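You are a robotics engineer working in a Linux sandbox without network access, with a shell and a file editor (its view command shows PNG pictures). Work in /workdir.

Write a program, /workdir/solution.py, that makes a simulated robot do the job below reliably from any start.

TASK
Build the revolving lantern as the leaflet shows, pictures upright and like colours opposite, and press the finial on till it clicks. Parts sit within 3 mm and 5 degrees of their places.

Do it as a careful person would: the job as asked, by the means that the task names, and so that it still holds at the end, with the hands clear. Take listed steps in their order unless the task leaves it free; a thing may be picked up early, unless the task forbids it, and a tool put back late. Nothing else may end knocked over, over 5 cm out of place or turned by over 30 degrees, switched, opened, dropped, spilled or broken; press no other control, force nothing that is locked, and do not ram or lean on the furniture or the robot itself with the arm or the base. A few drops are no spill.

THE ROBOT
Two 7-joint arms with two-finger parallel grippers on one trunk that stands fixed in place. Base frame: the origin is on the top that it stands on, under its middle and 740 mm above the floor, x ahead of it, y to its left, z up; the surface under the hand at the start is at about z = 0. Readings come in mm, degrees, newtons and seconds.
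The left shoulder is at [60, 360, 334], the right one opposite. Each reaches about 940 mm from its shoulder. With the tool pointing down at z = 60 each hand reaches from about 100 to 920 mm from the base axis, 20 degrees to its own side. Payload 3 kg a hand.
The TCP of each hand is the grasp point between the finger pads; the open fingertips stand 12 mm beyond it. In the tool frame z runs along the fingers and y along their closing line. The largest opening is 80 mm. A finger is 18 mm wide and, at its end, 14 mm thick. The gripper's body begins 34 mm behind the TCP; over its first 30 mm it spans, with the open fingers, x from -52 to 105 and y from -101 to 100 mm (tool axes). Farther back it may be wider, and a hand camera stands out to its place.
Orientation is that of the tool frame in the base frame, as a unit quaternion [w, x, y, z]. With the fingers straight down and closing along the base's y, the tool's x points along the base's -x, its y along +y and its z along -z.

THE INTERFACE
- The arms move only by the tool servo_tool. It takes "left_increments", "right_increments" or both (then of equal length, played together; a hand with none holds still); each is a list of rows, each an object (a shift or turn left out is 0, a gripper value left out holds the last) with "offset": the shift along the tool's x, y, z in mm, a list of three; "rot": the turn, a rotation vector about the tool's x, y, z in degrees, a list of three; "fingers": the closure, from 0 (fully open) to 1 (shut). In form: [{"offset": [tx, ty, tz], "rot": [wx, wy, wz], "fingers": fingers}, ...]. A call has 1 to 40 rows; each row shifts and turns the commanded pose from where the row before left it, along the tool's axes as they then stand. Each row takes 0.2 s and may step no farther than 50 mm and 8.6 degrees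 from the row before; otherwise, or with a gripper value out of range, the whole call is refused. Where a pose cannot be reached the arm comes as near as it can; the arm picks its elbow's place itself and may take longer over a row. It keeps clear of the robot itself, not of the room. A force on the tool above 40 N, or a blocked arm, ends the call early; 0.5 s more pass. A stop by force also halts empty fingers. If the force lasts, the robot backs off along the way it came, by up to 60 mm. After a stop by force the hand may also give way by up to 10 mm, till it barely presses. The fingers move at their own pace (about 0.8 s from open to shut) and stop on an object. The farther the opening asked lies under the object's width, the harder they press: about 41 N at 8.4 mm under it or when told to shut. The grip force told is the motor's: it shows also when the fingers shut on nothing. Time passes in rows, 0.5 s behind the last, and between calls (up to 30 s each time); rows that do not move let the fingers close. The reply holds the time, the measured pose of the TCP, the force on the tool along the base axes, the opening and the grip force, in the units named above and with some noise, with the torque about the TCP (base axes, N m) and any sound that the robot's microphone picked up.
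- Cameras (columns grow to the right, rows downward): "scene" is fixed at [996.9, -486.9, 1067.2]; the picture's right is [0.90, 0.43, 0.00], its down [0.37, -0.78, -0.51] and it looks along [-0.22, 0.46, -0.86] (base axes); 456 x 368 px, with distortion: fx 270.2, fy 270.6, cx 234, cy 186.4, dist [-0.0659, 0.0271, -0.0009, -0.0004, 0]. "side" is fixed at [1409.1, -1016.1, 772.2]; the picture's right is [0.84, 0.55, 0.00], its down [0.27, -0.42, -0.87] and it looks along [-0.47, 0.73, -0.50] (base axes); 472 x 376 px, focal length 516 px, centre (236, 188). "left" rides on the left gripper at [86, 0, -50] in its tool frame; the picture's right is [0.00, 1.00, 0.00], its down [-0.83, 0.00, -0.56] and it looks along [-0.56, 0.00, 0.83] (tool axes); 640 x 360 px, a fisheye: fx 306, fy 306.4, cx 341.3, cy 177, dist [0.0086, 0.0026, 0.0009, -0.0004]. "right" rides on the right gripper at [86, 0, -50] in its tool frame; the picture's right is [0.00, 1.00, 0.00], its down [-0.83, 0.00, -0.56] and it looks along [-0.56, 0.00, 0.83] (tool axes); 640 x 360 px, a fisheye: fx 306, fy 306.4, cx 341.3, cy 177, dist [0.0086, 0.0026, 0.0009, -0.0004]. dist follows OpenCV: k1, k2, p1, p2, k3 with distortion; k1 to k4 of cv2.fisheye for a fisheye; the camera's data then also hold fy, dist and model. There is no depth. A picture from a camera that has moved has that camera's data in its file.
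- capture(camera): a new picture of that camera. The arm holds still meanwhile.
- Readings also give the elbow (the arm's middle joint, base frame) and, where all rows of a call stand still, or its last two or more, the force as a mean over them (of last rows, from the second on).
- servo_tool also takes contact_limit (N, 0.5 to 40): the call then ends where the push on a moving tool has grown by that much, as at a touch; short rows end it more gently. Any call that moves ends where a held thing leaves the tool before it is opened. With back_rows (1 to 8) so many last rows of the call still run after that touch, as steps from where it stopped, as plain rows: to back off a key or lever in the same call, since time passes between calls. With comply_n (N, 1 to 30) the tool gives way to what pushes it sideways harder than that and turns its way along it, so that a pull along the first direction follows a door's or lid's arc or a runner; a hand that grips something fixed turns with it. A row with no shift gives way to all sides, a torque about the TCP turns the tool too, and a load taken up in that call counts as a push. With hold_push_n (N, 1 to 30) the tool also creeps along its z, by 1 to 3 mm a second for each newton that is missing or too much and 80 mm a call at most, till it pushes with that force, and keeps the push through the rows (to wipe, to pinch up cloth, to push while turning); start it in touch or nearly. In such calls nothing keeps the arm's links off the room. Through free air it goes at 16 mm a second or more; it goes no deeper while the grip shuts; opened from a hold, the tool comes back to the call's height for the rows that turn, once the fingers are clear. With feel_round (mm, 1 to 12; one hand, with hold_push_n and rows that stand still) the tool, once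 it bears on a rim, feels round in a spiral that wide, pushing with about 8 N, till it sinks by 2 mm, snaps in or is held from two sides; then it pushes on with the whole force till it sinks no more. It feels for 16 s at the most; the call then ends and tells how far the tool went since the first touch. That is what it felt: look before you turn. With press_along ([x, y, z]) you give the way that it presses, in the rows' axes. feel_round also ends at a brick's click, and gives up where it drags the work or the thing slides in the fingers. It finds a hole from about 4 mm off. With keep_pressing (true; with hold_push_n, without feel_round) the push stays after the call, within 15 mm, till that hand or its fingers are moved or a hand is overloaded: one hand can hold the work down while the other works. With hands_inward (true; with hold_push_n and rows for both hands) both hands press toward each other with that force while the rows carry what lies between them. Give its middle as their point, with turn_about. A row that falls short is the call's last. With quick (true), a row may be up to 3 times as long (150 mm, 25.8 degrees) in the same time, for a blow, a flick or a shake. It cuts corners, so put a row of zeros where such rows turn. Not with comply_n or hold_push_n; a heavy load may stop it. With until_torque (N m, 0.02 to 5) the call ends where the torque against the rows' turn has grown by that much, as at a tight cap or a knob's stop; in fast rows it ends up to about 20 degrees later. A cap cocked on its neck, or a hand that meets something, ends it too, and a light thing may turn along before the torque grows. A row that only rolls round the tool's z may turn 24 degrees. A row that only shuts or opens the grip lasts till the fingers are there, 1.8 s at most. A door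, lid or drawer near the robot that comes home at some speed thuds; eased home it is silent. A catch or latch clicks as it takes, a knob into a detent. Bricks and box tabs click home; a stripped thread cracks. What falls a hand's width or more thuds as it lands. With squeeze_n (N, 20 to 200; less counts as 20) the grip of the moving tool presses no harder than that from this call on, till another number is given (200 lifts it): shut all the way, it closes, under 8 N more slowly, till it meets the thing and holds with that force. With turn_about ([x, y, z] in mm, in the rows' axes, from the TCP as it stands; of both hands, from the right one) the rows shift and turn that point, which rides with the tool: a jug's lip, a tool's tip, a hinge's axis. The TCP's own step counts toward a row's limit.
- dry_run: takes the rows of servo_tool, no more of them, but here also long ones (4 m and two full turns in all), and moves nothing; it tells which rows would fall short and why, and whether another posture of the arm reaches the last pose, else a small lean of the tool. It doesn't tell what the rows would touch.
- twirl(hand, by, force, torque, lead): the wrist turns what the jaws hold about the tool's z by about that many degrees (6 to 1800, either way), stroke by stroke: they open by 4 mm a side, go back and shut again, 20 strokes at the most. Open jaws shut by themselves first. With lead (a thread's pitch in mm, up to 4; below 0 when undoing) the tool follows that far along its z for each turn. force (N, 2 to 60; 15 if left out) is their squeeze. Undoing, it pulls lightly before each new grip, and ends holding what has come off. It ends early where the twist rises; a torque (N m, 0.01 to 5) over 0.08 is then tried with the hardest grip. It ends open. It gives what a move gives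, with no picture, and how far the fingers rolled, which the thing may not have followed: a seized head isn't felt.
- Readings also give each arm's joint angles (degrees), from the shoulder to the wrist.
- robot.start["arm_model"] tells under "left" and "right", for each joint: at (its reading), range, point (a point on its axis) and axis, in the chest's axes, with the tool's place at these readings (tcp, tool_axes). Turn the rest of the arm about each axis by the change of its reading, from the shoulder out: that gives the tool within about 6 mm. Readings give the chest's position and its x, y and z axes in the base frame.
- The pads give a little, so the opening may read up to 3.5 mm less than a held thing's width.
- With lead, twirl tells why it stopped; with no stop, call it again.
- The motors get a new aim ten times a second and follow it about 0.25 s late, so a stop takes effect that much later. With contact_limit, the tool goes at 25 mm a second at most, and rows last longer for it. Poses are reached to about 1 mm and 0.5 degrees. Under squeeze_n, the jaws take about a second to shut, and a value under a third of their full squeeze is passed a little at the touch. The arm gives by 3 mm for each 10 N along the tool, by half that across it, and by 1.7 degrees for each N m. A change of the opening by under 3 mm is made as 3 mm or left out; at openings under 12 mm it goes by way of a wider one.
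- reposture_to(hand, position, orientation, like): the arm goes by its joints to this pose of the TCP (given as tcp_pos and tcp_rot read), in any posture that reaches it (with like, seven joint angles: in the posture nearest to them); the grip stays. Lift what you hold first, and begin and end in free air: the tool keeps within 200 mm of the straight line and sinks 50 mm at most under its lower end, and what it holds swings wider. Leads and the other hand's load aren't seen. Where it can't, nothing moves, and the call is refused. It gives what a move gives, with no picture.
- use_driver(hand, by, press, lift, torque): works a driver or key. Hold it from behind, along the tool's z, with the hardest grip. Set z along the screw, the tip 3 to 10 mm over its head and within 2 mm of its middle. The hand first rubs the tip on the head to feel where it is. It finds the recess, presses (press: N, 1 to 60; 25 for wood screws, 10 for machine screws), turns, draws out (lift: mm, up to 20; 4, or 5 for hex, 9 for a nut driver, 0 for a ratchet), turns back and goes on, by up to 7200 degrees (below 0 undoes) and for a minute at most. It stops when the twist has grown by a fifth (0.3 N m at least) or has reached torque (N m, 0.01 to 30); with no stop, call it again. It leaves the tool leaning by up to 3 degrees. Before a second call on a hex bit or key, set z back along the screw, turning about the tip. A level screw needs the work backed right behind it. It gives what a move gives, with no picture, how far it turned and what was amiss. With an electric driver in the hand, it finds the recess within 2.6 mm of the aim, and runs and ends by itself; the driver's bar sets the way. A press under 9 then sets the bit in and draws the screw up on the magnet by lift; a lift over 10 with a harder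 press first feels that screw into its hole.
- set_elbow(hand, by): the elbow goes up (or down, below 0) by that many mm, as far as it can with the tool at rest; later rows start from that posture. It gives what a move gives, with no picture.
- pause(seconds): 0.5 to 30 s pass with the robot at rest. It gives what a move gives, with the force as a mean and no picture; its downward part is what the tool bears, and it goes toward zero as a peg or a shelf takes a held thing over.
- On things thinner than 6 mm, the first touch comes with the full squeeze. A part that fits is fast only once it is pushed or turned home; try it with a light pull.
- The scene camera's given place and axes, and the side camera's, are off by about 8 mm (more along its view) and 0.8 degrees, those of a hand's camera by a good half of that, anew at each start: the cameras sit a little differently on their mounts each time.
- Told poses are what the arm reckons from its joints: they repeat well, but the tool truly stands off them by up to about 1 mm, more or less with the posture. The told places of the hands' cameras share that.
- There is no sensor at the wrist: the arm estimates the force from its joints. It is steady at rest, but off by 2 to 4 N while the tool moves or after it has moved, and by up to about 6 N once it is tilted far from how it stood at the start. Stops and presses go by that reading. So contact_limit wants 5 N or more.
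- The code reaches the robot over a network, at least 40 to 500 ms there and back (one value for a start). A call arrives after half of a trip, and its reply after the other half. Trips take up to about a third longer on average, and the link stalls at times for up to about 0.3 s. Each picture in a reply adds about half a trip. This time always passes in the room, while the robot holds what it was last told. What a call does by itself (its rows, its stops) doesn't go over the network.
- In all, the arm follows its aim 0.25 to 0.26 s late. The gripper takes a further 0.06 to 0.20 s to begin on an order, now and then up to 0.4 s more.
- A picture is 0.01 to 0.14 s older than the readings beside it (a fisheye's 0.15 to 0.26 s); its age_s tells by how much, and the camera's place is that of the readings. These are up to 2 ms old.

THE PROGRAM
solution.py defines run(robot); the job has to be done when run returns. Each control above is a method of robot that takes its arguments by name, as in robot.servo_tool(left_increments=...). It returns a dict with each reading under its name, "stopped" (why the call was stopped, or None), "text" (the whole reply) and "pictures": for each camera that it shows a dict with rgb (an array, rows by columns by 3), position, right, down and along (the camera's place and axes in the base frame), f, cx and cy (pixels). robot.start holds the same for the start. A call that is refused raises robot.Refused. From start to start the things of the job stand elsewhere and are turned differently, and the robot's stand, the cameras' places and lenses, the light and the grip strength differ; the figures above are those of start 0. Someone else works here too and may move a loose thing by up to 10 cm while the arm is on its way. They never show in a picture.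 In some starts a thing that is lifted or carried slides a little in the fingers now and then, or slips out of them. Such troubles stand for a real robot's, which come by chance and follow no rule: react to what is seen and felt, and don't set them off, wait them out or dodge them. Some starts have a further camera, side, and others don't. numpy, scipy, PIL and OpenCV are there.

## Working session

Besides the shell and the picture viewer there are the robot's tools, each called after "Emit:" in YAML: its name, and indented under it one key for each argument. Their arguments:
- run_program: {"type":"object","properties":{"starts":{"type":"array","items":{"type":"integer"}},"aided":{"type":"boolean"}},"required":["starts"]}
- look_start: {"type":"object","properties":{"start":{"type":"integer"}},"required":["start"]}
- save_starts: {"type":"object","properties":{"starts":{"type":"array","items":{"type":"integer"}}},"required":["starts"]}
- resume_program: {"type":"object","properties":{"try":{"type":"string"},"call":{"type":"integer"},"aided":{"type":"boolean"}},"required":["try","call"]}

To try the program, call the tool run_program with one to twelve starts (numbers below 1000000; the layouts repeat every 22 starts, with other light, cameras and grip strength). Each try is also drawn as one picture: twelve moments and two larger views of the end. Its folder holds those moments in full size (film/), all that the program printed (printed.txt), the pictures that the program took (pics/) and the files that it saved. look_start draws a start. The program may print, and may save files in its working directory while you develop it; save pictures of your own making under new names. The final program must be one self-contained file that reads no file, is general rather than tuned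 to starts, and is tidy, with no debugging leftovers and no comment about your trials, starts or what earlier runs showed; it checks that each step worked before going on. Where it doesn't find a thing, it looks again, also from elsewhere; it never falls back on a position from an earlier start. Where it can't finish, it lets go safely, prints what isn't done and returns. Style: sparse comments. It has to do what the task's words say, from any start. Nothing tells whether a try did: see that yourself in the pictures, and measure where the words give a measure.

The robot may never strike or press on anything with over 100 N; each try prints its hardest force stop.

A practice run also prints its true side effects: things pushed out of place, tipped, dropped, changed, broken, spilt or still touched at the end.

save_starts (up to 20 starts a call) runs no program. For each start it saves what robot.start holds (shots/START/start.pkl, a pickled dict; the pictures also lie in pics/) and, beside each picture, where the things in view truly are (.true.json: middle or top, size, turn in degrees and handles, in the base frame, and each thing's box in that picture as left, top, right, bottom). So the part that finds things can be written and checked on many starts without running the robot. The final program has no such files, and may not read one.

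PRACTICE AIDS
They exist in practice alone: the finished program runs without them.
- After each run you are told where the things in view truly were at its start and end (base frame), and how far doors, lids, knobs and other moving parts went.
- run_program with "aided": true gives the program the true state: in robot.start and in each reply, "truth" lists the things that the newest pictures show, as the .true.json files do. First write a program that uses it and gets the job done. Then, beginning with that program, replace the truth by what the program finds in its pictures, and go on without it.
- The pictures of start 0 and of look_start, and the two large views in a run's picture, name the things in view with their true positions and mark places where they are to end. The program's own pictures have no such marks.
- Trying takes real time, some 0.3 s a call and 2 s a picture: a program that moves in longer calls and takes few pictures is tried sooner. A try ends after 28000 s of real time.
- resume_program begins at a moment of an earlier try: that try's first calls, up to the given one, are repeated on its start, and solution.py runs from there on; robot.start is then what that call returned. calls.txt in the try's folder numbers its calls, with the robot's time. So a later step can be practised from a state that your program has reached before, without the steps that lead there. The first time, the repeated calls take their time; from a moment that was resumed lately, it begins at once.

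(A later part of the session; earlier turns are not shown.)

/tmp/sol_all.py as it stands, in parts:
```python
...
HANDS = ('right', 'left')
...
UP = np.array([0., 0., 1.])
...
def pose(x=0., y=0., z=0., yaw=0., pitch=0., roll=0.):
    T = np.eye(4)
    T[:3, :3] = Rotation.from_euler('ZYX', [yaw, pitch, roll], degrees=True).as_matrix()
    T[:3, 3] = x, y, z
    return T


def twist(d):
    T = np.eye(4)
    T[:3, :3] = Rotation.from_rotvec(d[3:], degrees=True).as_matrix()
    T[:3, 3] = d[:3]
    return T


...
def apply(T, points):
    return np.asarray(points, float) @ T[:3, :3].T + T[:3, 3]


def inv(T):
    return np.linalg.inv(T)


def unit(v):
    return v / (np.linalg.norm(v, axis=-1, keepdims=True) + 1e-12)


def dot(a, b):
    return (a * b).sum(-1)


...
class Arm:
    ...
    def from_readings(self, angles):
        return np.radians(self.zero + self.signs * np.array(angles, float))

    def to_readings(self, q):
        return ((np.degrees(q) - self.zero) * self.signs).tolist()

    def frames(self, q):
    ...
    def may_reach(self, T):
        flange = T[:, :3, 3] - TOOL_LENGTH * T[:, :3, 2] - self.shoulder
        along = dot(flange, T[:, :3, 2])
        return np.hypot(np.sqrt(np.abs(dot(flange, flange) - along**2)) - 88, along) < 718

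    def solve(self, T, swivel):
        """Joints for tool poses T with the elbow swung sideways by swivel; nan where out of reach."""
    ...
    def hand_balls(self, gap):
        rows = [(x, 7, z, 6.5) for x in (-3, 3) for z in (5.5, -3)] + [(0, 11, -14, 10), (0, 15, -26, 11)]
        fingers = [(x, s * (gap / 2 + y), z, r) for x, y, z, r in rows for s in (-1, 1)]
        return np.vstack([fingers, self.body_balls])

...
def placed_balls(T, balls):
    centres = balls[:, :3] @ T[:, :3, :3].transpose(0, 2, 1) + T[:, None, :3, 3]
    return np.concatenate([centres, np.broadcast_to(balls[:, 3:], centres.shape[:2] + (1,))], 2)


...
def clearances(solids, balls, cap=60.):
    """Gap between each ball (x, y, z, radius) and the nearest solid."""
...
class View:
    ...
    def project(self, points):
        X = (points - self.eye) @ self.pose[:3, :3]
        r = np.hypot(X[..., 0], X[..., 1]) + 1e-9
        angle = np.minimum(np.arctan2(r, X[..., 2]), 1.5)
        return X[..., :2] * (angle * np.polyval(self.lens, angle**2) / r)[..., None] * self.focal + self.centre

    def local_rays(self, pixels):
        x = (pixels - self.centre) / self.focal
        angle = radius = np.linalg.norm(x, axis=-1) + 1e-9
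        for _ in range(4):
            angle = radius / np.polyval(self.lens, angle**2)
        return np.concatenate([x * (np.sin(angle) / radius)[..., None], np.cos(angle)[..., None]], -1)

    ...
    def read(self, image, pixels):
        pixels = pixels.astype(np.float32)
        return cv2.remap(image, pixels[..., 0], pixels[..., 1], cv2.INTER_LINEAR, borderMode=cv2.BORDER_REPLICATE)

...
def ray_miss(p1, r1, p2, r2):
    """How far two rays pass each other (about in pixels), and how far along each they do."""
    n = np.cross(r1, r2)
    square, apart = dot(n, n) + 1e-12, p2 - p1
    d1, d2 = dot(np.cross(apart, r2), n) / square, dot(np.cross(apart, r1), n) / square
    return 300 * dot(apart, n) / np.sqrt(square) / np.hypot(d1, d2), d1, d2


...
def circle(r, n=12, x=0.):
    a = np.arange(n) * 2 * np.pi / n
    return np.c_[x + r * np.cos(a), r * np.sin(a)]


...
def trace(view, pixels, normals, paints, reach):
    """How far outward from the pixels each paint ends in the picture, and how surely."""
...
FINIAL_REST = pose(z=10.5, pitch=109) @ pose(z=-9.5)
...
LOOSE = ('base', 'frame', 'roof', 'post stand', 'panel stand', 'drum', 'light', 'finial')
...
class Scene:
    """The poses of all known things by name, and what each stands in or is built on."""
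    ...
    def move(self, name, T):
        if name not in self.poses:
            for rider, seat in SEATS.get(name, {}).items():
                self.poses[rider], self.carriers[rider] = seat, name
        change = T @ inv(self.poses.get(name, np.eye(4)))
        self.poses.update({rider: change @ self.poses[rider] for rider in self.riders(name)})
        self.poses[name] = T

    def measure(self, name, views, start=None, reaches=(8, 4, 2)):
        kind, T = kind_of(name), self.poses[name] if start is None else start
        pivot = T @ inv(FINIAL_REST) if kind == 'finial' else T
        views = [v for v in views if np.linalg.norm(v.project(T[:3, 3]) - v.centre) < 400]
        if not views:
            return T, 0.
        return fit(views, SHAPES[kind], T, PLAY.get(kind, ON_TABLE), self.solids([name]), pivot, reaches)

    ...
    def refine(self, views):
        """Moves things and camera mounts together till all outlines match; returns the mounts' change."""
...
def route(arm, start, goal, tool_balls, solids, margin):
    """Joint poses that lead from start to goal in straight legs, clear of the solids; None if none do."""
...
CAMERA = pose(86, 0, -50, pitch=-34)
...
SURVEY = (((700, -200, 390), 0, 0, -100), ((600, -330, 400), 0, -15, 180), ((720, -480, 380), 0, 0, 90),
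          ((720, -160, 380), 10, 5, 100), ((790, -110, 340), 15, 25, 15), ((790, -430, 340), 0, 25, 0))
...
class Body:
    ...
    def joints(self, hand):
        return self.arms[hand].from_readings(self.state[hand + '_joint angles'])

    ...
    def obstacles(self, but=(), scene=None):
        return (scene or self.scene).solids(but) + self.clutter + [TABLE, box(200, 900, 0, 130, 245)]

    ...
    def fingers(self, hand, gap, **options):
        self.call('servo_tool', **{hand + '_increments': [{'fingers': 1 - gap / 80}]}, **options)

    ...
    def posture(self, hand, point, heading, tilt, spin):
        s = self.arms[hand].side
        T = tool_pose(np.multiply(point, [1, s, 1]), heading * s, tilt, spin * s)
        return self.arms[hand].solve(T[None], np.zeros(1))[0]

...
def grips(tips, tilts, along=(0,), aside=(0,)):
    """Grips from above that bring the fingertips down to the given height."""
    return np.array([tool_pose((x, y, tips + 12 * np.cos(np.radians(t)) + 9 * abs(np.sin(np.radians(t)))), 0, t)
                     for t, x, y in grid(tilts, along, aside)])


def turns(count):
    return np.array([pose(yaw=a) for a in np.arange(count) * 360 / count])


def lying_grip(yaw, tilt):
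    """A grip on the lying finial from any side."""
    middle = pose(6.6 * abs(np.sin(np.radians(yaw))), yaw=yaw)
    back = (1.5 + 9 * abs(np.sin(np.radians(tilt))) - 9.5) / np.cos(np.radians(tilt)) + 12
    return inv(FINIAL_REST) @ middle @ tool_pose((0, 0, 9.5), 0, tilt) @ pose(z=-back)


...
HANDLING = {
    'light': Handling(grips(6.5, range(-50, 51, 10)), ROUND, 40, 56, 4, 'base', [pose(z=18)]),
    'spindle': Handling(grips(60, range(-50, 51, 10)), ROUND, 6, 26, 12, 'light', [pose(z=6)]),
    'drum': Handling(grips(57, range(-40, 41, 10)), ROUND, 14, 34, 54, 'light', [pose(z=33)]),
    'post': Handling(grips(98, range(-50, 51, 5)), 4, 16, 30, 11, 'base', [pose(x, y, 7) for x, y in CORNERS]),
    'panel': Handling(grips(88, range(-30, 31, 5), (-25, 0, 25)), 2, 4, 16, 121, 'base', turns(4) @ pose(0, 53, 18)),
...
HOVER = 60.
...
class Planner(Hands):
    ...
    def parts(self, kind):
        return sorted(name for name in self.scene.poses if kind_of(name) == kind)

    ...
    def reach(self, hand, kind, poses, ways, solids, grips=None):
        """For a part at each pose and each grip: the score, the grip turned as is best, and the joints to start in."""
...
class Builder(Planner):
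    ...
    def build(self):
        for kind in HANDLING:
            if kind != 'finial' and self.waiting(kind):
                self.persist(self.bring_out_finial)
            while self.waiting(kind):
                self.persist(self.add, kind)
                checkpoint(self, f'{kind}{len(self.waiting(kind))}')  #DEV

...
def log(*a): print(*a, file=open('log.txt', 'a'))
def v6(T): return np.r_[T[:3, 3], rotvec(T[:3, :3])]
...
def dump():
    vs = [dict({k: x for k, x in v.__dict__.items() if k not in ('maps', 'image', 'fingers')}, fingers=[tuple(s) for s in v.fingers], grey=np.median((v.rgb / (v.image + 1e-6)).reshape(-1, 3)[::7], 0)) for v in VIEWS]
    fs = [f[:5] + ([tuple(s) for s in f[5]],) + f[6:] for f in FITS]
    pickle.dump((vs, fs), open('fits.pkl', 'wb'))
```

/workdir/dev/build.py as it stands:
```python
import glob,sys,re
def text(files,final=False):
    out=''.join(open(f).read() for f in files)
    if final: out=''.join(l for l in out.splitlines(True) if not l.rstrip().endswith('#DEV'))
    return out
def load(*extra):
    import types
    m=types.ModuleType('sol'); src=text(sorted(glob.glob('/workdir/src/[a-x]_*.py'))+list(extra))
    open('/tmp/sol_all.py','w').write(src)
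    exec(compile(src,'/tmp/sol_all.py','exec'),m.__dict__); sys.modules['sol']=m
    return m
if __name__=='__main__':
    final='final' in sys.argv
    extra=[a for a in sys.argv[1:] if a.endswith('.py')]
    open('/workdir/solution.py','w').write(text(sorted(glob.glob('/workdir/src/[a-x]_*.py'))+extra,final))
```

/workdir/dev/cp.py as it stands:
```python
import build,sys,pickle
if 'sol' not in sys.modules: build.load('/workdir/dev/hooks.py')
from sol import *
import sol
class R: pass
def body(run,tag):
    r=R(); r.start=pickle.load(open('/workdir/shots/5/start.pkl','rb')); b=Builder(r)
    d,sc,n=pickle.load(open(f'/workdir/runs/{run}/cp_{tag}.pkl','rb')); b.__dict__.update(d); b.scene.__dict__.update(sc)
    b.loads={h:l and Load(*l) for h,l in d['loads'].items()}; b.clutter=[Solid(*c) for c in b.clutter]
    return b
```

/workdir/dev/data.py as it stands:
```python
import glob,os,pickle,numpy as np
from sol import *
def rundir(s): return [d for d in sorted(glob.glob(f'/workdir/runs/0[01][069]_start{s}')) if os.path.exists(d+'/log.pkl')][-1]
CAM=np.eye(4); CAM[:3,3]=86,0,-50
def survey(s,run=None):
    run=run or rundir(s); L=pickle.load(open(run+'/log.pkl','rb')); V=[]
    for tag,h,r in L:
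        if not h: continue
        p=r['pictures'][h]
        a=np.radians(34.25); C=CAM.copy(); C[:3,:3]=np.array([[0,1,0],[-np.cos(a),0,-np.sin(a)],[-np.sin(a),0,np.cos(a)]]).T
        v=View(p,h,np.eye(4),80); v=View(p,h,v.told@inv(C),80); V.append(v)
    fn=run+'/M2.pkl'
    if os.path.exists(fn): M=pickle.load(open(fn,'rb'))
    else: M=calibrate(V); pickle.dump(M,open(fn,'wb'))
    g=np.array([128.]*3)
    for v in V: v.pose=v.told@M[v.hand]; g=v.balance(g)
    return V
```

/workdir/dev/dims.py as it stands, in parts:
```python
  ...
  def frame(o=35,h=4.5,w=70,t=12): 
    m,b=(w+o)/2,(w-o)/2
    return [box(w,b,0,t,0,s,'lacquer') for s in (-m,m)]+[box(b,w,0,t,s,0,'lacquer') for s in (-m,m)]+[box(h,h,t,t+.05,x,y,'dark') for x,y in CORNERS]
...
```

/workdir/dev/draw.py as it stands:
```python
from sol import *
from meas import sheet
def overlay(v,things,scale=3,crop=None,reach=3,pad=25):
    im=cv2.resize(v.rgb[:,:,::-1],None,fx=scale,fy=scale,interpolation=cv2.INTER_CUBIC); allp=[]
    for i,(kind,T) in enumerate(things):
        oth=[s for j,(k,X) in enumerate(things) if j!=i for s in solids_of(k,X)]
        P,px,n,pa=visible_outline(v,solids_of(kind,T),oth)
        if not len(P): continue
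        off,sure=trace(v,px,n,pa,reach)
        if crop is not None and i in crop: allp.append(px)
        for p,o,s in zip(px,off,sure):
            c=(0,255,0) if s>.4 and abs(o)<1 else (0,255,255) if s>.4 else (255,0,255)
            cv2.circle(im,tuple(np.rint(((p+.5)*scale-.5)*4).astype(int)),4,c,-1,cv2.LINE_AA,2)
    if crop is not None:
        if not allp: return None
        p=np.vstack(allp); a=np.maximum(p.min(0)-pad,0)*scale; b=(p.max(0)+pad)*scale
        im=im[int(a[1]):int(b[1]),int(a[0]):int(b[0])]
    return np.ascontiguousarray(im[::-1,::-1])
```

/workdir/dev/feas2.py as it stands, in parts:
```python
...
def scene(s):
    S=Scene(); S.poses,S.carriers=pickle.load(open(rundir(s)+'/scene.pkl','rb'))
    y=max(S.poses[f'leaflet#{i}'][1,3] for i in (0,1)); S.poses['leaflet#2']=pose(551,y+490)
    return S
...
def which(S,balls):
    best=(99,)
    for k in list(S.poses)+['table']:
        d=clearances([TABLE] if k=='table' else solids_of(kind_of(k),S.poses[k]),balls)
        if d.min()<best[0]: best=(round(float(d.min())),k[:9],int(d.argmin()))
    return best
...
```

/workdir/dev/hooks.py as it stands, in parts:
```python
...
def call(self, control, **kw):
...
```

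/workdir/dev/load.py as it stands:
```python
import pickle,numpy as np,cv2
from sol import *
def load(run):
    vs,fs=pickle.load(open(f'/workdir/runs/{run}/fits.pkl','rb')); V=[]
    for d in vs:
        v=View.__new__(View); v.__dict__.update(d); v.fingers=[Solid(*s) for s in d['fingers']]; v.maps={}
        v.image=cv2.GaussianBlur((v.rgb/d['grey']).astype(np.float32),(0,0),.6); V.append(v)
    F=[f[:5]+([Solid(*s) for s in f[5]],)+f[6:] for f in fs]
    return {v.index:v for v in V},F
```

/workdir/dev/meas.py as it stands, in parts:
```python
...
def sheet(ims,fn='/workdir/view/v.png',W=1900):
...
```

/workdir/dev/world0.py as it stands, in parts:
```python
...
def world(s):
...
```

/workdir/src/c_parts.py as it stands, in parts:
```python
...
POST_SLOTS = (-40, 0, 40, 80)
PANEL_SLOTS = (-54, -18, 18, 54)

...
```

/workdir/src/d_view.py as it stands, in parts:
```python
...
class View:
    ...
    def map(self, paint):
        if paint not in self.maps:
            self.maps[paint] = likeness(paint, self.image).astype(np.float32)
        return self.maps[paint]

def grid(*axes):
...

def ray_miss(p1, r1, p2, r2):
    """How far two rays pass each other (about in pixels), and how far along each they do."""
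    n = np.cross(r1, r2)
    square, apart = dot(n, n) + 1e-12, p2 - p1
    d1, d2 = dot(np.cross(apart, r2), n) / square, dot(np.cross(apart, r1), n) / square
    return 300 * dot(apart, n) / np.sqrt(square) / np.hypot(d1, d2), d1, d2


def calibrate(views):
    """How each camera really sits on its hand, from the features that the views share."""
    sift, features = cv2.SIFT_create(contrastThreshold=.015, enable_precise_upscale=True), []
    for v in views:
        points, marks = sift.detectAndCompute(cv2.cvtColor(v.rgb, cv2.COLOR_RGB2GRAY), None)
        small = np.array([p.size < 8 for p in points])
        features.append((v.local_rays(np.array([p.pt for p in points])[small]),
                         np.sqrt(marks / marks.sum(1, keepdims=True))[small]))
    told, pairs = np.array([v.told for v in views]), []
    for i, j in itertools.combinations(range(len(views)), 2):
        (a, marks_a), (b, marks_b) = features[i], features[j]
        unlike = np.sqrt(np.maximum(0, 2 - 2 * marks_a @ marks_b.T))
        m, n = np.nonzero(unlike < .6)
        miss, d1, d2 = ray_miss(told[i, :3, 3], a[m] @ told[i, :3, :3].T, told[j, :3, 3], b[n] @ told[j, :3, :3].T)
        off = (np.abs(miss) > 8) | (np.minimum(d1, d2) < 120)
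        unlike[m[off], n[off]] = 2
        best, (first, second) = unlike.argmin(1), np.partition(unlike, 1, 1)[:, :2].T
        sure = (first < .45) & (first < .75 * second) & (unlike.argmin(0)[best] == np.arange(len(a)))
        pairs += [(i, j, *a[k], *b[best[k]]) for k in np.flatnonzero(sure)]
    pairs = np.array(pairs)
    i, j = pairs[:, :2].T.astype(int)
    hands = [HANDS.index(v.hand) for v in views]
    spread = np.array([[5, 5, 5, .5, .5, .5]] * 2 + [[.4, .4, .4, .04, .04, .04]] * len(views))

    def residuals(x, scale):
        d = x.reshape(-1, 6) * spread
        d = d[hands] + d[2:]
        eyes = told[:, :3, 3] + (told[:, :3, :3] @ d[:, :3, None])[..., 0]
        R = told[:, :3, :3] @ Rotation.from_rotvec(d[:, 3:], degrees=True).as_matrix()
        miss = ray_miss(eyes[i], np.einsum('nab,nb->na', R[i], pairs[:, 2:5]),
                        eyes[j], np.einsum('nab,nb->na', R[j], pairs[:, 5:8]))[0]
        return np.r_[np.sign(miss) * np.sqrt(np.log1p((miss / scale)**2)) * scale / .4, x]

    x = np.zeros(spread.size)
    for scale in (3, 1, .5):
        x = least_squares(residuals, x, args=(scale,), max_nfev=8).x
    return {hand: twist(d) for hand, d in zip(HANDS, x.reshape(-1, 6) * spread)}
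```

```bash
cd /workdir/dev && cat > t6.py <<'EOF'
from cp import *
from feas2 import which
b=body('016_start5','post0'); A=b.arms['left']
T=b.scene.poses['panel#0']; G=(turns(2)@HANDLING['panel'].grips[:,None]).reshape(-1,4,4); P=T@G
print(A.may_reach(P).sum(), len(P))
sol_=b.obstacles(['panel#0'])
gaps=clearances(sol_,placed_balls(P,A.hand_balls(16)),15)
print(gaps[:,:12].min(1).max(), gaps[:,12:].min(1).max())
q=A.solve(P,np.zeros(len(P))); print((~np.isnan(q[:,0])).sum())
k=len(P)//2; print(which(b.scene,placed_balls(P[k:k+1],A.hand_balls(16))[0][:12]))
for n in b.parts('panel'): print(n, v6(inv(b.scene.poses['panel stand'])@b.scene.poses[n]))
for r in ('016_start0','016_start1'):
  b=body(r,'post0')
  for n in b.parts('panel'): print(n, v6(inv(b.scene.poses['panel stand'])@b.scene.poses[n]))
EOF
python t6.py; awk '/^52 /,/^53 /' ../runs/016_start5/text.txt | grep -E "joint ang" | cut -c1-200; awk '/^51 /,/^52 /' ../runs/016_start5/text.txt | grep -E "joint ang" | cut -c1-200; sed -n 44,45p ../runs/016_start5/log.txt
```

```text
74 78
0.18261147 15.0
72
(-1, 'panel#1', 9)
panel#0 [  1.43 -55.51   8.    -1.73   0.     0.23]
panel#1 [  1.13 -18.13   8.     2.5    0.     0.11]
panel#2 [ 0.68 19.47  8.    2.17  0.    0.15]
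panel#3 [ 0.06 56.92  8.    1.93  0.    0.2 ]
panel#0 [ -0.1  -56.17   8.    -1.95   0.     0.07]
panel#1 [ -0.33 -18.34   8.     2.43   0.    -0.14]
panel#2 [-0.37 18.74  8.    1.98  0.   -0.08]
panel#3 [-0.45 56.54  8.    1.99  0.   -0.22]
panel#0 [  0.73 -56.21   8.    -1.88   0.     0.  ]
panel#1 [  0.72 -19.     8.     2.26   0.     0.16]
panel#2 [ 0.31 18.66  8.    2.01  0.   -0.01]
panel#3 [ 0.23 55.51  8.    1.35 -0.    0.01]
left_joint angles: [-14.0, -15.9, 0.5, 120.0, 0.2, 76.0, -103.7]
right_joint angles: [30.0, 62.4, -10.3, 62.4, -5.4, 28.1, -152.1]
left_joint angles: [-14.0, -15.9, 0.5, 120.0, 0.1, 76.0, -103.7]
right_joint angles: [30.0, 68.2, -10.8, 58.7, -4.6, 26.2, -151.7]
   carry option right [75. 30.] 0.22569493207288419 0.8629289018252522 0.5891981449018481 [ 693.65 -336.35] 45.0
   carry option left [45. 40.] 0.061975620594040166 0.8177155816576238 0.2832145782280302 [556.35 -36.35] 135.0
```

```bash
cd /workdir/dev && cat > t6.py <<'EOF'
from cp import *
from feas2 import which
def show(A,a,legs):
    for q in legs:
        Q=np.linspace(a,q,30); P=A.frames(Q)[:,7,:3,3]
        print(np.round(A.to_readings(q)),P[-1],'stray',np.linalg.norm(P-np.linspace(P[0],P[-1],30),axis=1).max().round(),'sink',(min(P[0,2],P[-1,2])-P[:,2].min()).round()); a=q
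b=body('016_start0','survey'); A=b.arms['right']; a=A.from_readings([11.9,54.9,1.5,75.8,9.1,4.2,-11.2])
last=b.scene.poses['finial'][:3,3]+[-34,-9,0]
def remoteness(lookout):
    eye = apply(inv(b.arms[lookout[0]].frames(lookout[1])[0, 7] @ CAMERA), last)
    return np.linalg.norm(eye)**3 / eye[2]**2
h,q=sorted([(h, b.posture(h, *v)) for h in HANDS for v in SURVEY], key=remoteness)[0]; print(h)
show(A,a,route(A,a,q,A.hand_balls(16),b.obstacles(),25))
b=body('016_start5','survey'); a=A.from_readings([30.0, 68.2, -10.8, 58.7, -4.6, 26.2, -151.7])
put=b.reach('right','finial',[pose(700,-330,0,45)@FINIAL_REST],[HOVER*UP],b.obstacles(['finial']),np.array([lying_grip(75,30)]))
show(A,a,route(A,a,put.starts[0,0],A.hand_balls(29),b.obstacles(),25))
EOF
python t6.py; grep -c repos ../runs/016_start?/calls.txt;  sed -n 60,66p ../runs/016_start0/calls.txt; dev=1; sed -n 67,72p ../runs/016_start0/log.txt | cut -c1-120
```

```text
right
[  19.   28.   -0.   87.   -3.   41. -159.] [ 790. -110.  340.] stray 19.0 sink 0.0
[  30.   62.  -11.   62.   -5.   28. -153.] [848.7  -28.3  120.93] stray 0.0 sink 0.0
[ 6. 46. -3. 83. 19. 60. -6.] [ 754.44 -283.63  105.58] stray 37.0 sink 6.0
[-3. 46. -0. 87. 27. 67. 41.] [ 706.5  -328.94   76.39] stray 3.0 sink 0.0
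../runs/016_start0/calls.txt:76
../runs/016_start1/calls.txt:97
../runs/016_start5/calls.txt:104
60 129.6 s capture
61 132.1 s servo_tool
62 135.1 s reposture_to
63 136.5 s reposture_to
64 137.6 s reposture_to
65 138.8 s pause
66 139.0 s capture
TROUBLE a move was refused: it found no way there; nothing moved
  [61 132.1] servo r  p[ 900.1 -177.1  226.6] F[-0.5  1.9 -0.7] M[-0.19 -0.19 -0.19] g16.0  
  [62 135.1] repos r  p[822.1  84.8 229.1] F[ 1.5 -0.4  0. ] M[-0.02  0.09  0.18] g16.0  
  [63 136.5] repos r  p[767.5 166.2 212.2] F[3.8 1.  0. ] M[-0.07  0.21  0.36] g16.0  
  [64 137.6] repos r  p[769.6 170.4 181. ] F[ 3.2  0.8 -1.5] M[0.03 0.07 0.26] g16.0  
  [65 138.8] pause r  p[769.5 170.6 179.4] F[ 2.2  0.4 -1.6] M[ 0.1  -0.01  0.24] g16.0  
```

```bash
cd /workdir/dev && cat > t6.py <<'EOF'
import re,numpy as np
np.set_printoptions(suppress=True,linewidth=200)
rows=[]
for r in ('016_start0','016_start1','016_start5'):
    txt=open(f'../runs/{r}/text.txt').read(); J={}
    for m in re.finditer(r'^(\d+) .*?left_finger_gap: ([\d.-]+).*?left_joint angles: (\[.*?\]).*?right_finger_gap: ([\d.-]+).*?right_joint angles: (\[.*?\])',txt,re.S|re.M):
        J[int(m[1])]={'l':np.array(eval(m[3])),'r':np.array(eval(m[5]))}
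    ks=sorted(J)
    for l in open(f'../runs/{r}/log.txt'):
        m=re.match(r'  \[(\d+) ([\d.]+)\] repos (.) .* g([\d.]+)',l)
        if m:
            n=int(m[1]); p=ks[ks.index(n)-1]; a,b=J[p][m[3]],J[n][m[3]]
            rows.append((abs(a[6]-b[6]),r,n,m[3],m[4],a.round(),b.round()))
rows.sort(key=lambda x:-x[0])
for x in rows[:22]: print(*x)
EOF
python t6.py; awk '/^52 /,/^53 /' ../runs/016_start5/text.txt | tail -22 | cut -c1-300
```

```text
281.7 016_start1 221 l 42.0 [  -6.   21.    0.   98.    4.   37. -189.] [17. 19. -3. 85.  1. 76. 93.]
252.4 016_start5 321 l 42.2 [  18.   28.    2.   87.   -4.   41. -158.] [14. 19.  0. 85. -0. 76. 94.]
197.6 016_start5 24 l 80.1 [ -14.  -16.    0.  120.    0.   76. -104.] [15. 19. -1. 85.  0. 77. 94.]
197.5 016_start0 24 l 80.0 [ -14.  -16.    1.  120.    0.   76. -104.] [15. 19. -1. 85.  0. 77. 94.]
197.3 016_start1 24 l 80.0 [ -14.  -16.    0.  120.    0.   76. -104.] [15. 19. -1. 85.  0. 77. 94.]
197.3 016_start5 5 r 80.1 [ -12.  -16.   -1.  120.   -0.   76. -103.] [14. 19.  1. 85. -0. 77. 94.]
197.2 016_start1 111 l 80.0 [16. 19. -3. 85.  1. 76. 94.] [ -13.  -16.   -0.  120.    0.   76. -104.]
197.10000000000002 016_start1 84 l 80.0 [15. 18. -1. 85.  0. 76. 94.] [ -11.  -16.   -2.  120.   -0.   76. -103.]
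197.1 016_start1 5 r 80.0 [ -12.  -16.   -1.  120.   -0.   76. -103.] [16. 19. -2. 85.  0. 76. 94.]
196.8 016_start0 5 r 80.0 [ -11.  -16.   -2.  120.   -1.   76. -103.] [14. 19.  0. 85.  0. 77. 94.]
191.1 016_start0 168 l 16.0 [ 15.  41.   3.  70.  -2.  70. -84.] [ 32.  -1.  -1. 134.   0.  47. 107.]
169.70000000000002 016_start1 287 l 16.0 [ 3. 43.  1. 76.  3. 77.  8.] [  24.   58.    0.   58.   -5.   50. -161.]
166.9 016_start1 81 l 80.0 [ 18.  22.  -1.  84.  -0.  70. -73.] [15. 18. -1. 85.  0. 76. 94.]
166.89999999999998 016_start1 108 l 80.0 [ 18.  21.  -1.  84.  -0.  70. -73.] [16. 18. -3. 85.  1. 76. 94.]
156.0 016_start0 89 l 39.0 [20. 58.  1. 68. -8. 25. 11.] [  27.   38.    3.   95.   20.   70. -145.]
139.20000000000002 016_start5 362 l 16.1 [17. 39.  0. 71.  1. 74. 11.] [  40.   41.    1.   71.   -4.   64. -128.]
127.30000000000001 016_start1 3 r 80.0 [ 18. -22.   7. 128.   3.  73.  24.] [ -12.  -16.   -1.  120.   -0.   76. -103.]
124.39999999999999 016_start0 315 l 4.0 [ 5. 26. -2. 94.  1. 60. 52.] [ 29.  22.   2.  98.  -1.  60. -73.]
119.7 016_start0 3 r 80.0 [ 10. -20.   8. 127.   3.  73.  17.] [ -11.  -16.   -2.  120.   -1.   76. -103.]
119.39999999999999 016_start0 79 l 56.0 [ -13.  -16.   -0.  115.   -0.   81. -104.] [24. 58. -1. 69. -9. 22. 16.]
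119.10000000000001 016_start5 388 l 16.1 [   8.   39.    1.   84.   -1.   63. -176.] [ 27.  55.  -1.  60.   5.  62. -57.]
118.5 016_start5 3 r 80.1 [11.  9.  4. 94. -1. 77. 16.] [ -12.  -16.   -1.  120.   -0.   76. -103.]
52 time_s: 122.6
left_tcp_pos: [520.6, 470.0, 439.7]
left_tcp_rot: [-0.001, 0.708, 0.706, -0.001]
left_ft_force: [-0.2, 1.1, 0.5]
left_moment: [-0.13, -0.01, 0.0]
left_finger_gap: 80.1
left_gripper_force: 0.0
left_joint angles: [-14.0, -15.9, 0.5, 120.0, 0.2, 76.0, -103.7]
left_elbow: [53.1, 358.1, 661.0]
right_tcp_pos: [848.8, -28.4, 120.2]
right_tcp_rot: [-0.007, 0.966, 0.031, 0.257]
right_ft_force: [-1.3, -0.9, -1.9]
right_moment: [0.02, -0.06, -0.05]
right_finger_gap: 29.3
right_gripper_force: 44.1
right_joint angles: [30.0, 62.4, -10.3, 62.4, -5.4, 28.1, -152.1]
right_elbow: [342.0, -214.1, 407.9]
chest position: [-0.1, -0.1, 334.1]
chest axes: [[1.0, 0.0, 0.0], [0.0, 1.0, 0.0], [0.0, 0.0, 1.0]]
53 time_s: 125.2
```

```bash
cd /workdir && cat > dev/x4.py <<'EOF'
def run(robot):
    b = Builder(robot); A = b.arms['right']; goal = b.posture('right', *SURVEY[4]); a = b.joints('right')
    def go(q, like=True):
        T = A.frames(q)[0, 7]
        try:
            b.call('reposture_to', hand='right', position=T[:3, 3].tolist(), orientation=np.roll(Rotation.from_matrix(T[:3, :3]).as_quat(), 1).tolist(), **({'like': A.to_readings(q)} if like else {}))
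            print('ok', np.round(A.to_readings(q)), np.round(A.to_readings(b.joints('right')))); return True
        except Failed as e: print('NO', np.round(A.to_readings(q)), T[:3, 3].round(), e)
    for t in (1, .9, .8, .7, .6, .5, .4, .3, .2, .1):
        if go(a + t * (goal - a)): break
    go(goal); go(a); go(goal)
    print(b.state['text'][:300])
EOF
python dev/build.py dev/hooks.py dev/x4.py
```

```text
(no output)
```

Emit:
resume_program:
  try: "016_start0"
  call: 59

```text
start 0: the program ran to its end; ended at 136 s after 5 calls; force stops 0; side effects: lt post0 is still touched; picture: runs/017_start0/film.png
truly, at the start (base frame, mm): lantern base middle [571.0, 37.0, 11.0], turned 76.0 degrees; lantern light middle [854.0, 60.0, 9.0], turned 71.0 degrees; spindle middle [762.0, 134.0, 47.0], turned 79.0 degrees; paper drum middle [709.0, -18.0, 36.0], turned -92.0 degrees; grooved post middle [769.0, 173.0, 73.0], turned 79.0 degrees; grooved post middle [777.0, 212.0, 73.0], turned 79.0 degrees; grooved post middle [784.0, 252.0, 73.0], turned 79.0 degrees; grooved post middle [792.0, 291.0, 73.0], turned 79.0 degrees; yellow lantern panel middle [813.0, 439.0, 63.0], turned 100.0 degrees; pink lantern panel middle [779.0, 433.0, 63.0], turned 100.0 degrees; yellow lantern panel middle [742.0, 427.0, 63.0], turned 100.0 degrees; pink lantern panel middle [705.0, 421.0, 63.0], turned 100.0 degrees; top frame middle [827.0, -371.0, 16.0], turned -76.0 degrees; lantern roof middle [762.0, -202.0, 31.0], turned 88.0 degrees; finial middle [905.0, -173.0, 9.0], turned 166.0 degrees; beater middle [405.0, -194.0, 63.0], turned -90.0 degrees
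truly, at the end (base frame, mm): lantern base middle [571.0, 37.0, 11.0], turned 76.0 degrees; lantern light middle [854.0, 60.0, 9.0], turned 71.0 degrees; spindle middle [761.0, 134.0, 47.0], turned 79.0 degrees; paper drum middle [709.0, -18.0, 36.0], turned -92.0 degrees; grooved post middle [833.0, -107.0, 324.0], turned 165.0 degrees; grooved post middle [776.0, 212.0, 73.0], turned 79.0 degrees; grooved post middle [783.0, 252.0, 73.0], turned 79.0 degrees; grooved post middle [791.0, 291.0, 73.0], turned 79.0 degrees; yellow lantern panel middle [813.0, 439.0, 63.0], turned 100.0 degrees; pink lantern panel middle [779.0, 433.0, 63.0], turned 100.0 degrees; yellow lantern panel middle [742.0, 427.0, 63.0], turned 100.0 degrees; pink lantern panel middle [705.0, 421.0, 63.0], turned 100.0 degrees; top frame middle [827.0, -371.0, 16.0], turned -76.0 degrees; lantern roof middle [762.0, -202.0, 31.0], turned 88.0 degrees; finial middle [876.0, -178.0, 9.0], turned 151.0 degrees; xylophone leaflet middle [559.0, 380.0, 133.0], turned -90.0 degrees
NO [  19.   28.   -0.   87.   -3.   41. -159.] [ 790. -110.  340.] a move was refused: it found no way there; nothing moved
ok [  18.   31.    0.   85.   -2.   37. -144.] [  17.   31.    2.   86.   -3.   37. -143.]
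ok [  19.   28.   -0.   87.   -3.   41. -159.] [  18.   28.    2.   86.   -4.   41. -158.]
NO [ 12.  55.   2.  76.   9.   4. -11.] [ 900. -178.  176.] a move was refused: it found no way there; nothing moved
ok [  19.   28.   -0.   87.   -3.   41. -159.] [  18.   28.    2.   86.   -4.   41. -158.]
time_s: 136.3
left_tcp_pos: [520.1, 469.9, 439.8]
left_tcp_rot: [0.001, 0.708, 0.706, 0.001]
left_ft_force: [-0.2, -1.6, 1.9]
left_moment: [-0.03, 0.07, 0.05]
left_finger_gap: 80.0
left_gripper_force: 0.0
left_joint angles: [-13.2, -16.0, -0.2, 120.1, -0.1, 75.8, -103.6]
left_elbow: [52.2, 358.2, 66
```

```bash
cd /workdir/dev && cat > t6.py <<'EOF'
import build; build.load()
from load import *
from meas import sheet
V,F=load('016_start1'); ims=[]
for i in (0,4,10,58):
    v=V[i]; im=cv2.resize(v.rgb[:,:,::-1],None,fx=4,fy=4,interpolation=cv2.INTER_CUBIC)
    g=2*abs(apply(inv(v.tool),v.fingers[0].pose[:3,3])[1])-15
    P=apply(v.tool,np.array([(x,s*(g/2+y),z) for x in (-9,9) for s in (-1,1) for y in (0,14) for z in (12,-8)]))
    for p in v.project(P): cv2.circle(im,tuple(np.rint((p+.5)*4-.5).astype(int)),2,(0,255,0),-1)
    ims.append(np.ascontiguousarray(im[4*260:,4*140:4*540][::-1,::-1])[100:350])
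sheet(ims,W=1600)
EOF
python t6.py
```

```text
(no output)
```

View /workdir/view/v.png

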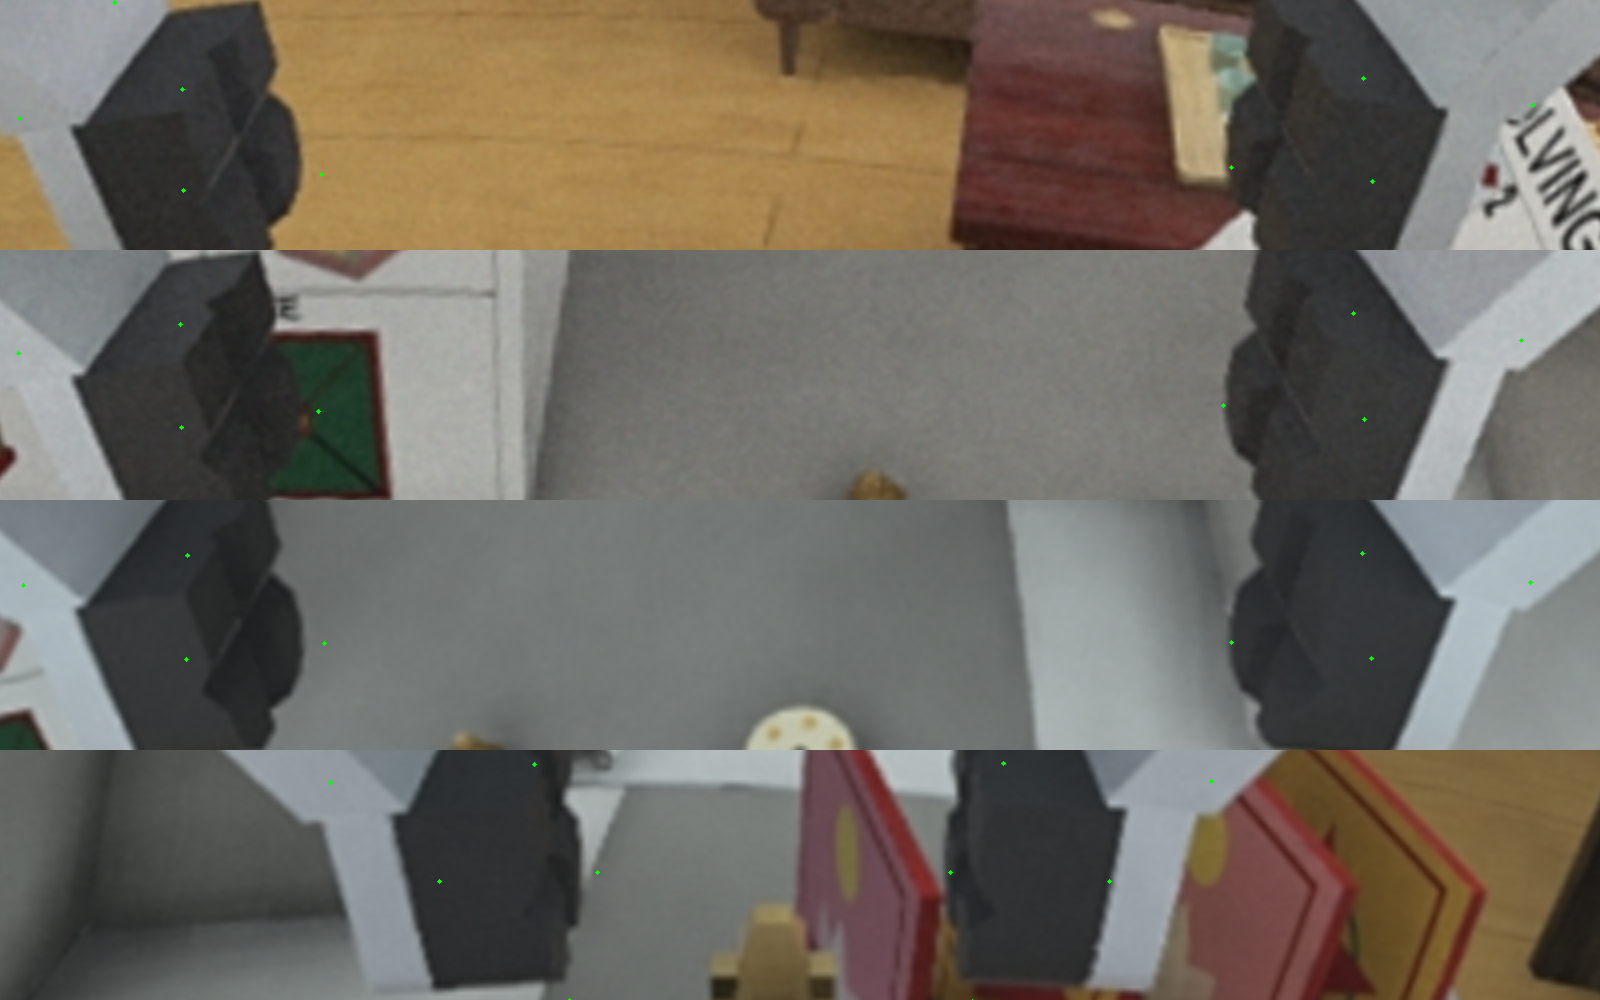

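```bash
cd /workdir/dev && cat det3.py && cat > t6.py <<'EOF'
import build; build.load()
from data import *
from scipy.optimize import least_squares
np.set_printoptions(precision=2,suppress=True,linewidth=200)
def lines(a,b,x0=9):
    P=[];D=[];O=[]
    for s in (-1,1):
        for z in np.linspace(-4,9,6): P.append((x0,s*a,z)); D.append((0,0,1))
        for x in np.linspace(-5,6,6): P.append((x,s*a,b)); D.append((1,0,0))
    return np.array(P,float),np.array(D,float)
data=[]
for s in range(22):
    V=survey(s)
    for h in HANDS:
        vs=[v for v in V if v.hand==h]; v=vs[0]; P,D=lines(49.5,-8.5); W=apply(v.tool,P); px=v.project(W)
        n=unit(v.project(apply(v.tool,P+.1*D))-px)@[[0,1],[-1,0]]; n*=np.sign(dot(n,v.project(apply(v.tool,P*[1,1.01,1]))-px))[:,None]
        tr=[trace(u,px,n,np.array(['dark']*len(px)),12) for u in vs]; off=np.array([t[0] for t in tr])
        o=np.median(off,0); data.append((inv(v.tool)@v.pose, inv(v.tool)@v.told, v.local_rays(px+o[:,None]*n)))
        if s<3: print(s,h,o,np.abs(off-o).max().round(1))
pickle.dump(data,open('/tmp/fing.pkl','wb'))
def res(x,which=0):
    P,D=lines(*x); return np.array([ray_miss(d[which][:3,3],d[2]@d[which][:3,:3].T,P,D)[0] for d in data])
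for w in (0,1):
    x=least_squares(lambda x:res(x,w).ravel(),[49.5,-8.5],loss='soft_l1',f_scale=3).x; print(x,res(x,w).mean(0))
x=least_squares(lambda x:res(x).ravel(),[49.5,-8.5,9],loss='soft_l1',f_scale=3).x; print(x,res(x).mean(0))
P,D=lines(*x); ts=[]
for C,_,r in data:
    f=least_squares(lambda t:ray_miss(C[:3,3]+t,r@C[:3,:3].T,P,D)[0],np.zeros(3),loss='soft_l1',f_scale=.3); ts.append(np.r_[f.x,np.abs(f.fun).max(),f.fun.std()])
ts=np.array(ts); print(ts.mean(0),ts.std(0),np.abs(ts).max(0))
EOF
python t6.py
```

```text
import build,sys; build.load()
from data import *
from world0 import world
from draw import *
import time
E={}
for s in map(int,sys.argv[1:]) if sys.argv[1:] else range(22):
    V=survey(s); W=world(s); t=time.time(); S=Scene(); n=S.find_leaflets(V)
    M=Maps(V,S.solids(),y_range=(-680,640)); sc={}
    for k in LOOSE:
        if k=='finial': M=Maps(V,S.solids(),y_range=(-680,640))
        sc[k]=S.find(k,V,M)
    ch=S.refine(V); out=[]
    for k in LOOSE:
        T,sh=S.measure(k,V,reaches=(3,2)); S.move(k,T); X=W[k][1]
        m={'finial':360,'post stand':360,'panel stand':180,'light':1e-3,'drum':1e-3}.get(k,90)
        if k=='finial': T=T@pose(z=15,pitch=-109); X=X@pose(z=15,pitch=-109)
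        if k=='frame': T=T@pose(z=6); X=X@pose(z=6)
        e=np.r_[(T-X)[:3,3],(yaw_of(T)-yaw_of(X)+m/2)%m-m/2]; E.setdefault(k,[]).append(e)
        out.append(f'{k[:5]} {sc[k]:.2f} {sh:.2f}')
    print(s,n,' | '.join(out),*[np.r_[c[:3,3],rotvec(c[:3,:3])].round(1) for c in ch.values()],f'{time.time()-t:.0f}s',flush=True)
    pickle.dump((S.poses,S.carriers),open(rundir(s)+'/scene.pkl','wb'))
for k,e in E.items(): e=np.array(e); print(k,e.mean(0).round(2),e.std(0).round(2),abs(e).max(0).round(1))
things=[(kind_of(n),T) for n,T in S.poses.items()]
sheet([overlay(V[i],things,1.5) for i in (0,3,4,10)],W=1920)
0 right [-2.35 -2.37 -2.42 -2.25 -2.48 -9.48 -5.06 -5.21 -5.34 -5.41 -5.56 -5.57  0.09  0.05  0.05 -0.02 -0.26 -8.96 -3.58 -3.56 -3.59 -3.73 -3.79 -3.77] 21.3
0 left [-1.95 -1.88 -1.88 -1.94 -1.89 -4.   -7.2  -7.22 -7.38 -7.49 -7.62 -7.69  1.71  1.74  1.66  1.52  1.33 -4.06 -4.23 -4.38 -4.38 -4.5  -4.61 -4.69] 5.1
1 right [ -1.95  -1.81  -1.72  -1.84  -1.79  -1.91 -10.58 -10.84 -11.04 -11.33 -11.57 -11.78   0.48   0.34   0.38   0.3    0.31  -0.06  -9.89 -10.   -10.11 -10.45 -10.48 -10.65] 0.4
1 left [  0.02  -0.07  -0.1   -0.17  -0.14  -0.34 -11.29 -11.48 -11.56 -11.75 -11.98 -12.23   1.5    1.58   1.55   1.37   1.4    1.35  -9.92 -10.03 -10.21 -10.58 -10.72 -10.87] 0.7
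2 right [-4.   -3.97 -3.97 -3.8  -3.84 -5.32 -9.15 -9.3  -9.52 -9.67 -9.89 -9.99  1.1   1.    0.96  0.9   0.84 -1.81 -5.6  -5.7  -5.68 -5.73 -5.81 -5.9 ] 2.1
2 left [-3.64 -3.79 -3.84 -3.64 -3.58 -4.25 -9.27 -9.35 -9.54 -9.64 -9.91 -9.88 -1.85 -1.86 -1.9  -1.99 -1.97 -2.14 -7.38 -7.59 -7.62 -7.8  -7.99 -8.12] 0.6
[48.96 -4.96] [-1.27 -0.47 -0.5  -0.53 -0.56 -1.47 -0.56 -0.55 -0.52 -0.5  -0.49 -0.47 -0.62 -1.09 -1.05 -0.99 -0.88  0.67 -0.66 -0.67 -0.74 -0.68 -0.65 -0.65]
[50.02 -4.54] [-0.97 -0.17 -0.19 -0.22 -0.24 -1.15  0.01  0.04  0.08  0.11  0.15  0.18 -0.6  -1.07 -1.02 -0.96 -0.84  0.71 -0.73 -0.75 -0.82 -0.77 -0.74 -0.76]
[46.85 -6.87 12.27] [-1.33 -0.53 -0.56 -0.59 -0.62 -1.53 -0.58 -0.57 -0.54 -0.53 -0.51 -0.5  -0.56 -1.03 -0.99 -0.93 -0.82  0.72 -0.64 -0.65 -0.72 -0.65 -0.62 -0.63]
[-0.09 -0.32 -0.01  2.59  0.71] [0.72 0.38 0.98 2.44 0.68] [2.06 1.28 2.03 9.04 2.53]
```

```bash
cd /workdir/dev && sed -i 's/np.linspace(-4,9,6)/np.linspace(0,7,6)/; s/np.linspace(-5,6,6)/np.linspace(-5,4,6)/; s/lines(49.5,-8.5)/lines(49,-5)/; s/if s<3/if s<0/' t6.py && python t6.py
```

```text
[49.04 -4.79] [-0.69 -0.7  -0.7  -0.73 -0.73 -0.83 -0.74 -0.75 -0.75 -0.78 -0.79 -0.81 -0.86 -0.85 -0.81 -0.79 -0.73 -0.57 -0.53 -0.52 -0.54 -0.53 -0.53 -0.54]
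[50.16 -4.29] [-0.53 -0.54 -0.54 -0.56 -0.56 -0.65 -0.12 -0.11 -0.1  -0.12 -0.11 -0.11 -0.69 -0.67 -0.64 -0.61 -0.54 -0.39 -0.64 -0.64 -0.66 -0.66 -0.67 -0.69]
[46.85 -6.8  12.4 ] [-0.74 -0.76 -0.76 -0.79 -0.79 -0.88 -0.78 -0.79 -0.79 -0.82 -0.83 -0.85 -0.8  -0.79 -0.76 -0.73 -0.67 -0.52 -0.49 -0.49 -0.5  -0.49 -0.49 -0.5 ]
[-0.01 -0.31 -0.08  0.31  0.13] [0.7  0.42 1.24 0.17 0.05] [2.15 1.45 3.84 0.95 0.24]
```

```bash
cd /workdir && cp -r src /tmp/src_v1 && python - <<'EOF'
import re
p='src/d_view.py'; s=open(p).read()
i=s.index('def ray_miss'); cal=s[i:]; open(p,'w').write(s[:i].rstrip()+'\n')
cal=cal.replace('''def calibrate(views):
    """How each camera really sits on its hand, from the features that the views share."""
    sift,''','''def shared_features(views):
    """For each feature that two views show: their indices, and its ray in each camera's frame."""
    sift,''')
j=cal.index('    pairs = np.array(pairs)')
cal=cal[:j]+'''    pairs = np.array(pairs)
    return (*pairs[:, :2].T.astype(int), pairs[:, 2:5], pairs[:, 5:8])


def pad_rays(views):
    """Rays to the pads' edges, in the frame of one hand's camera."""
    view, rays = views[0], []
    for point, direction in zip(*PAD_EDGES):
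        points = point + np.linspace(-3, 3, 5)[:, None] * direction
        pixels, ahead, outside = (view.project(apply(view.tool, p)) for p in
                                  (points, points + .1 * direction, points * [1, 1.01, 1]))
        normals = unit(ahead - pixels) @ [[0, 1], [-1, 0]]
        normals *= np.sign(dot(normals, outside - pixels))[:, None]
        offset = np.median([trace(v, pixels, normals, np.array(['dark'] * 5), 14)[0] for v in views])
        rays.append(view.local_rays(pixels[2] + offset * normals[2]))
    return np.array(rays)


def calibrate(views):
    """How each camera really sits on its hand, from the features that the views share and from its own fingers."""
    i, j, rays_i, rays_j = shared_features(views)
    told, hands = np.array([v.told for v in views]), [HANDS.index(v.hand) for v in views]
    own = [[v for v in views if v.hand == hand] for hand in HANDS]
    spread = np.array([[5, 5, 5, .5, .5, .5]] * 2 + [[.4, .4, .4, .04, .04, .04]] * len(views))

    def residuals(x, scale, pads):
        d = x.reshape(-1, 6) * spread
        cameras = [inv(vs[0].tool) @ vs[0].told @ twist(mount) for vs, mount in zip(own, d)]
        pad_miss = [ray_miss(T[:3, 3], rays @ T[:3, :3].T, *PAD_EDGES)[0] for T, rays in zip(cameras, pads)]
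        d = d[hands] + d[2:]
        eyes = told[:, :3, 3] + (told[:, :3, :3] @ d[:, :3, None])[..., 0]
        R = told[:, :3, :3] @ Rotation.from_rotvec(d[:, 3:], degrees=True).as_matrix()
        miss = ray_miss(eyes[i], np.einsum('nab,nb->na', R[i], rays_i), eyes[j], np.einsum('nab,nb->na', R[j], rays_j))[0]
        return np.r_[np.sign(miss) * np.sqrt(np.log1p((miss / scale)**2)) * scale / .4, np.ravel(pad_miss) / .1, x]

    x, pads = np.zeros(spread.size), []
    for scale in (3, 1, .5):
        x = least_squares(residuals, x, args=(scale, pads), max_nfev=8).x
        mounts = {hand: twist(d) for hand, d in zip(HANDS, x.reshape(-1, 6) * spread)}
        for v in views:
            v.pose = v.told @ mounts[v.hand]
        pads = [pad_rays(vs) for vs in own]
    return mounts
'''
cal='''

# ---------------------------------------------------------------- the cameras' mounts

# Points and directions of the lines where the dark pads meet the white fingers, with the hand wide open.
PAD_EDGES = grid([9], (-49, 49), [3.5]).tolist() + grid([0], (-49, 49), [-4.8]).tolist(), [UP, UP, (1, 0, 0), (1, 0, 0)]


'''.replace('grid([9], (-49, 49), [3.5]).tolist() + grid([0], (-49, 49), [-4.8]).tolist(), [UP, UP, (1, 0, 0), (1, 0, 0)]','np.array([[(9, -49, 3.5), (9, 49, 3.5), (0, -49, -4.8), (0, 49, -4.8)], [UP, UP, (1, 0, 0), (1, 0, 0)]])')+cal
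open('src/f_mounts.py','w').write(cal)
p='src/c_parts.py'; s=open(p).read(); s=s.replace('(-54, -18, 18, 54)','(-55.5, -18.5, 18.5, 55.5)'); open(p,'w').write(s)
EOF
cat > dev/det4.py <<'EOF'
import build,sys; build.load()
from data import *
from world0 import world
import time
E={}
for s in map(int,sys.argv[1:]):
    V=survey(s); W=world(s); S=Scene(); S.poses,S.carriers=pickle.load(open(rundir(s)+'/scene.pkl','rb')); R={}
    def ev(tag):
        for k in LOOSE[:-1]:
            T,sh=S.measure(k,V,reaches=(4,2)); S.move(k,T); X=W[k][1]
            if k=='frame': T=T@pose(z=6); X=X@pose(z=6)
            E.setdefault(tag,[]).append(np.r_[(T-X)[:2,3],sh])
    S.refine(V); ev('old+refine')
    for v in V: v.pose=v.told
    M=calibrate(V); ev('new'); pickle.dump(M,open(rundir(s)+'/M3.pkl','wb'))
pickle.dump(E,open(f'/tmp/E{sys.argv[1]}.pkl','wb'))
EOF
cd dev; export OMP_NUM_THREADS=1 OPENBLAS_NUM_THREADS=1; (time python det4.py 0 1 2 3 4 5 6 7 8 9 10) 2>&1 | tail -4 & sleep 2; python det4.py 11 12 13 14 15 16 17 18 19 20 21; wait; python - <<'EOF'
import pickle,numpy as np
np.set_printoptions(precision=3,suppress=True)
a,b=(pickle.load(open(f'/tmp/E{s}.pkl','rb')) for s in (0,11))
for k in a: e=np.array(a[k]+b[k]); print(k,e.mean(0),e.std(0),abs(e).max(0))
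EOF
```

```text
real	1m46.072s
user	1m43.880s
sys	0m0.714s
old+refine [ 0.056 -0.049  0.802] [0.952 0.93  0.089] [2.906 3.407 0.953]
new [0.044 0.023 0.717] [1.141 1.21  0.168] [4.993 7.364 0.946]
```

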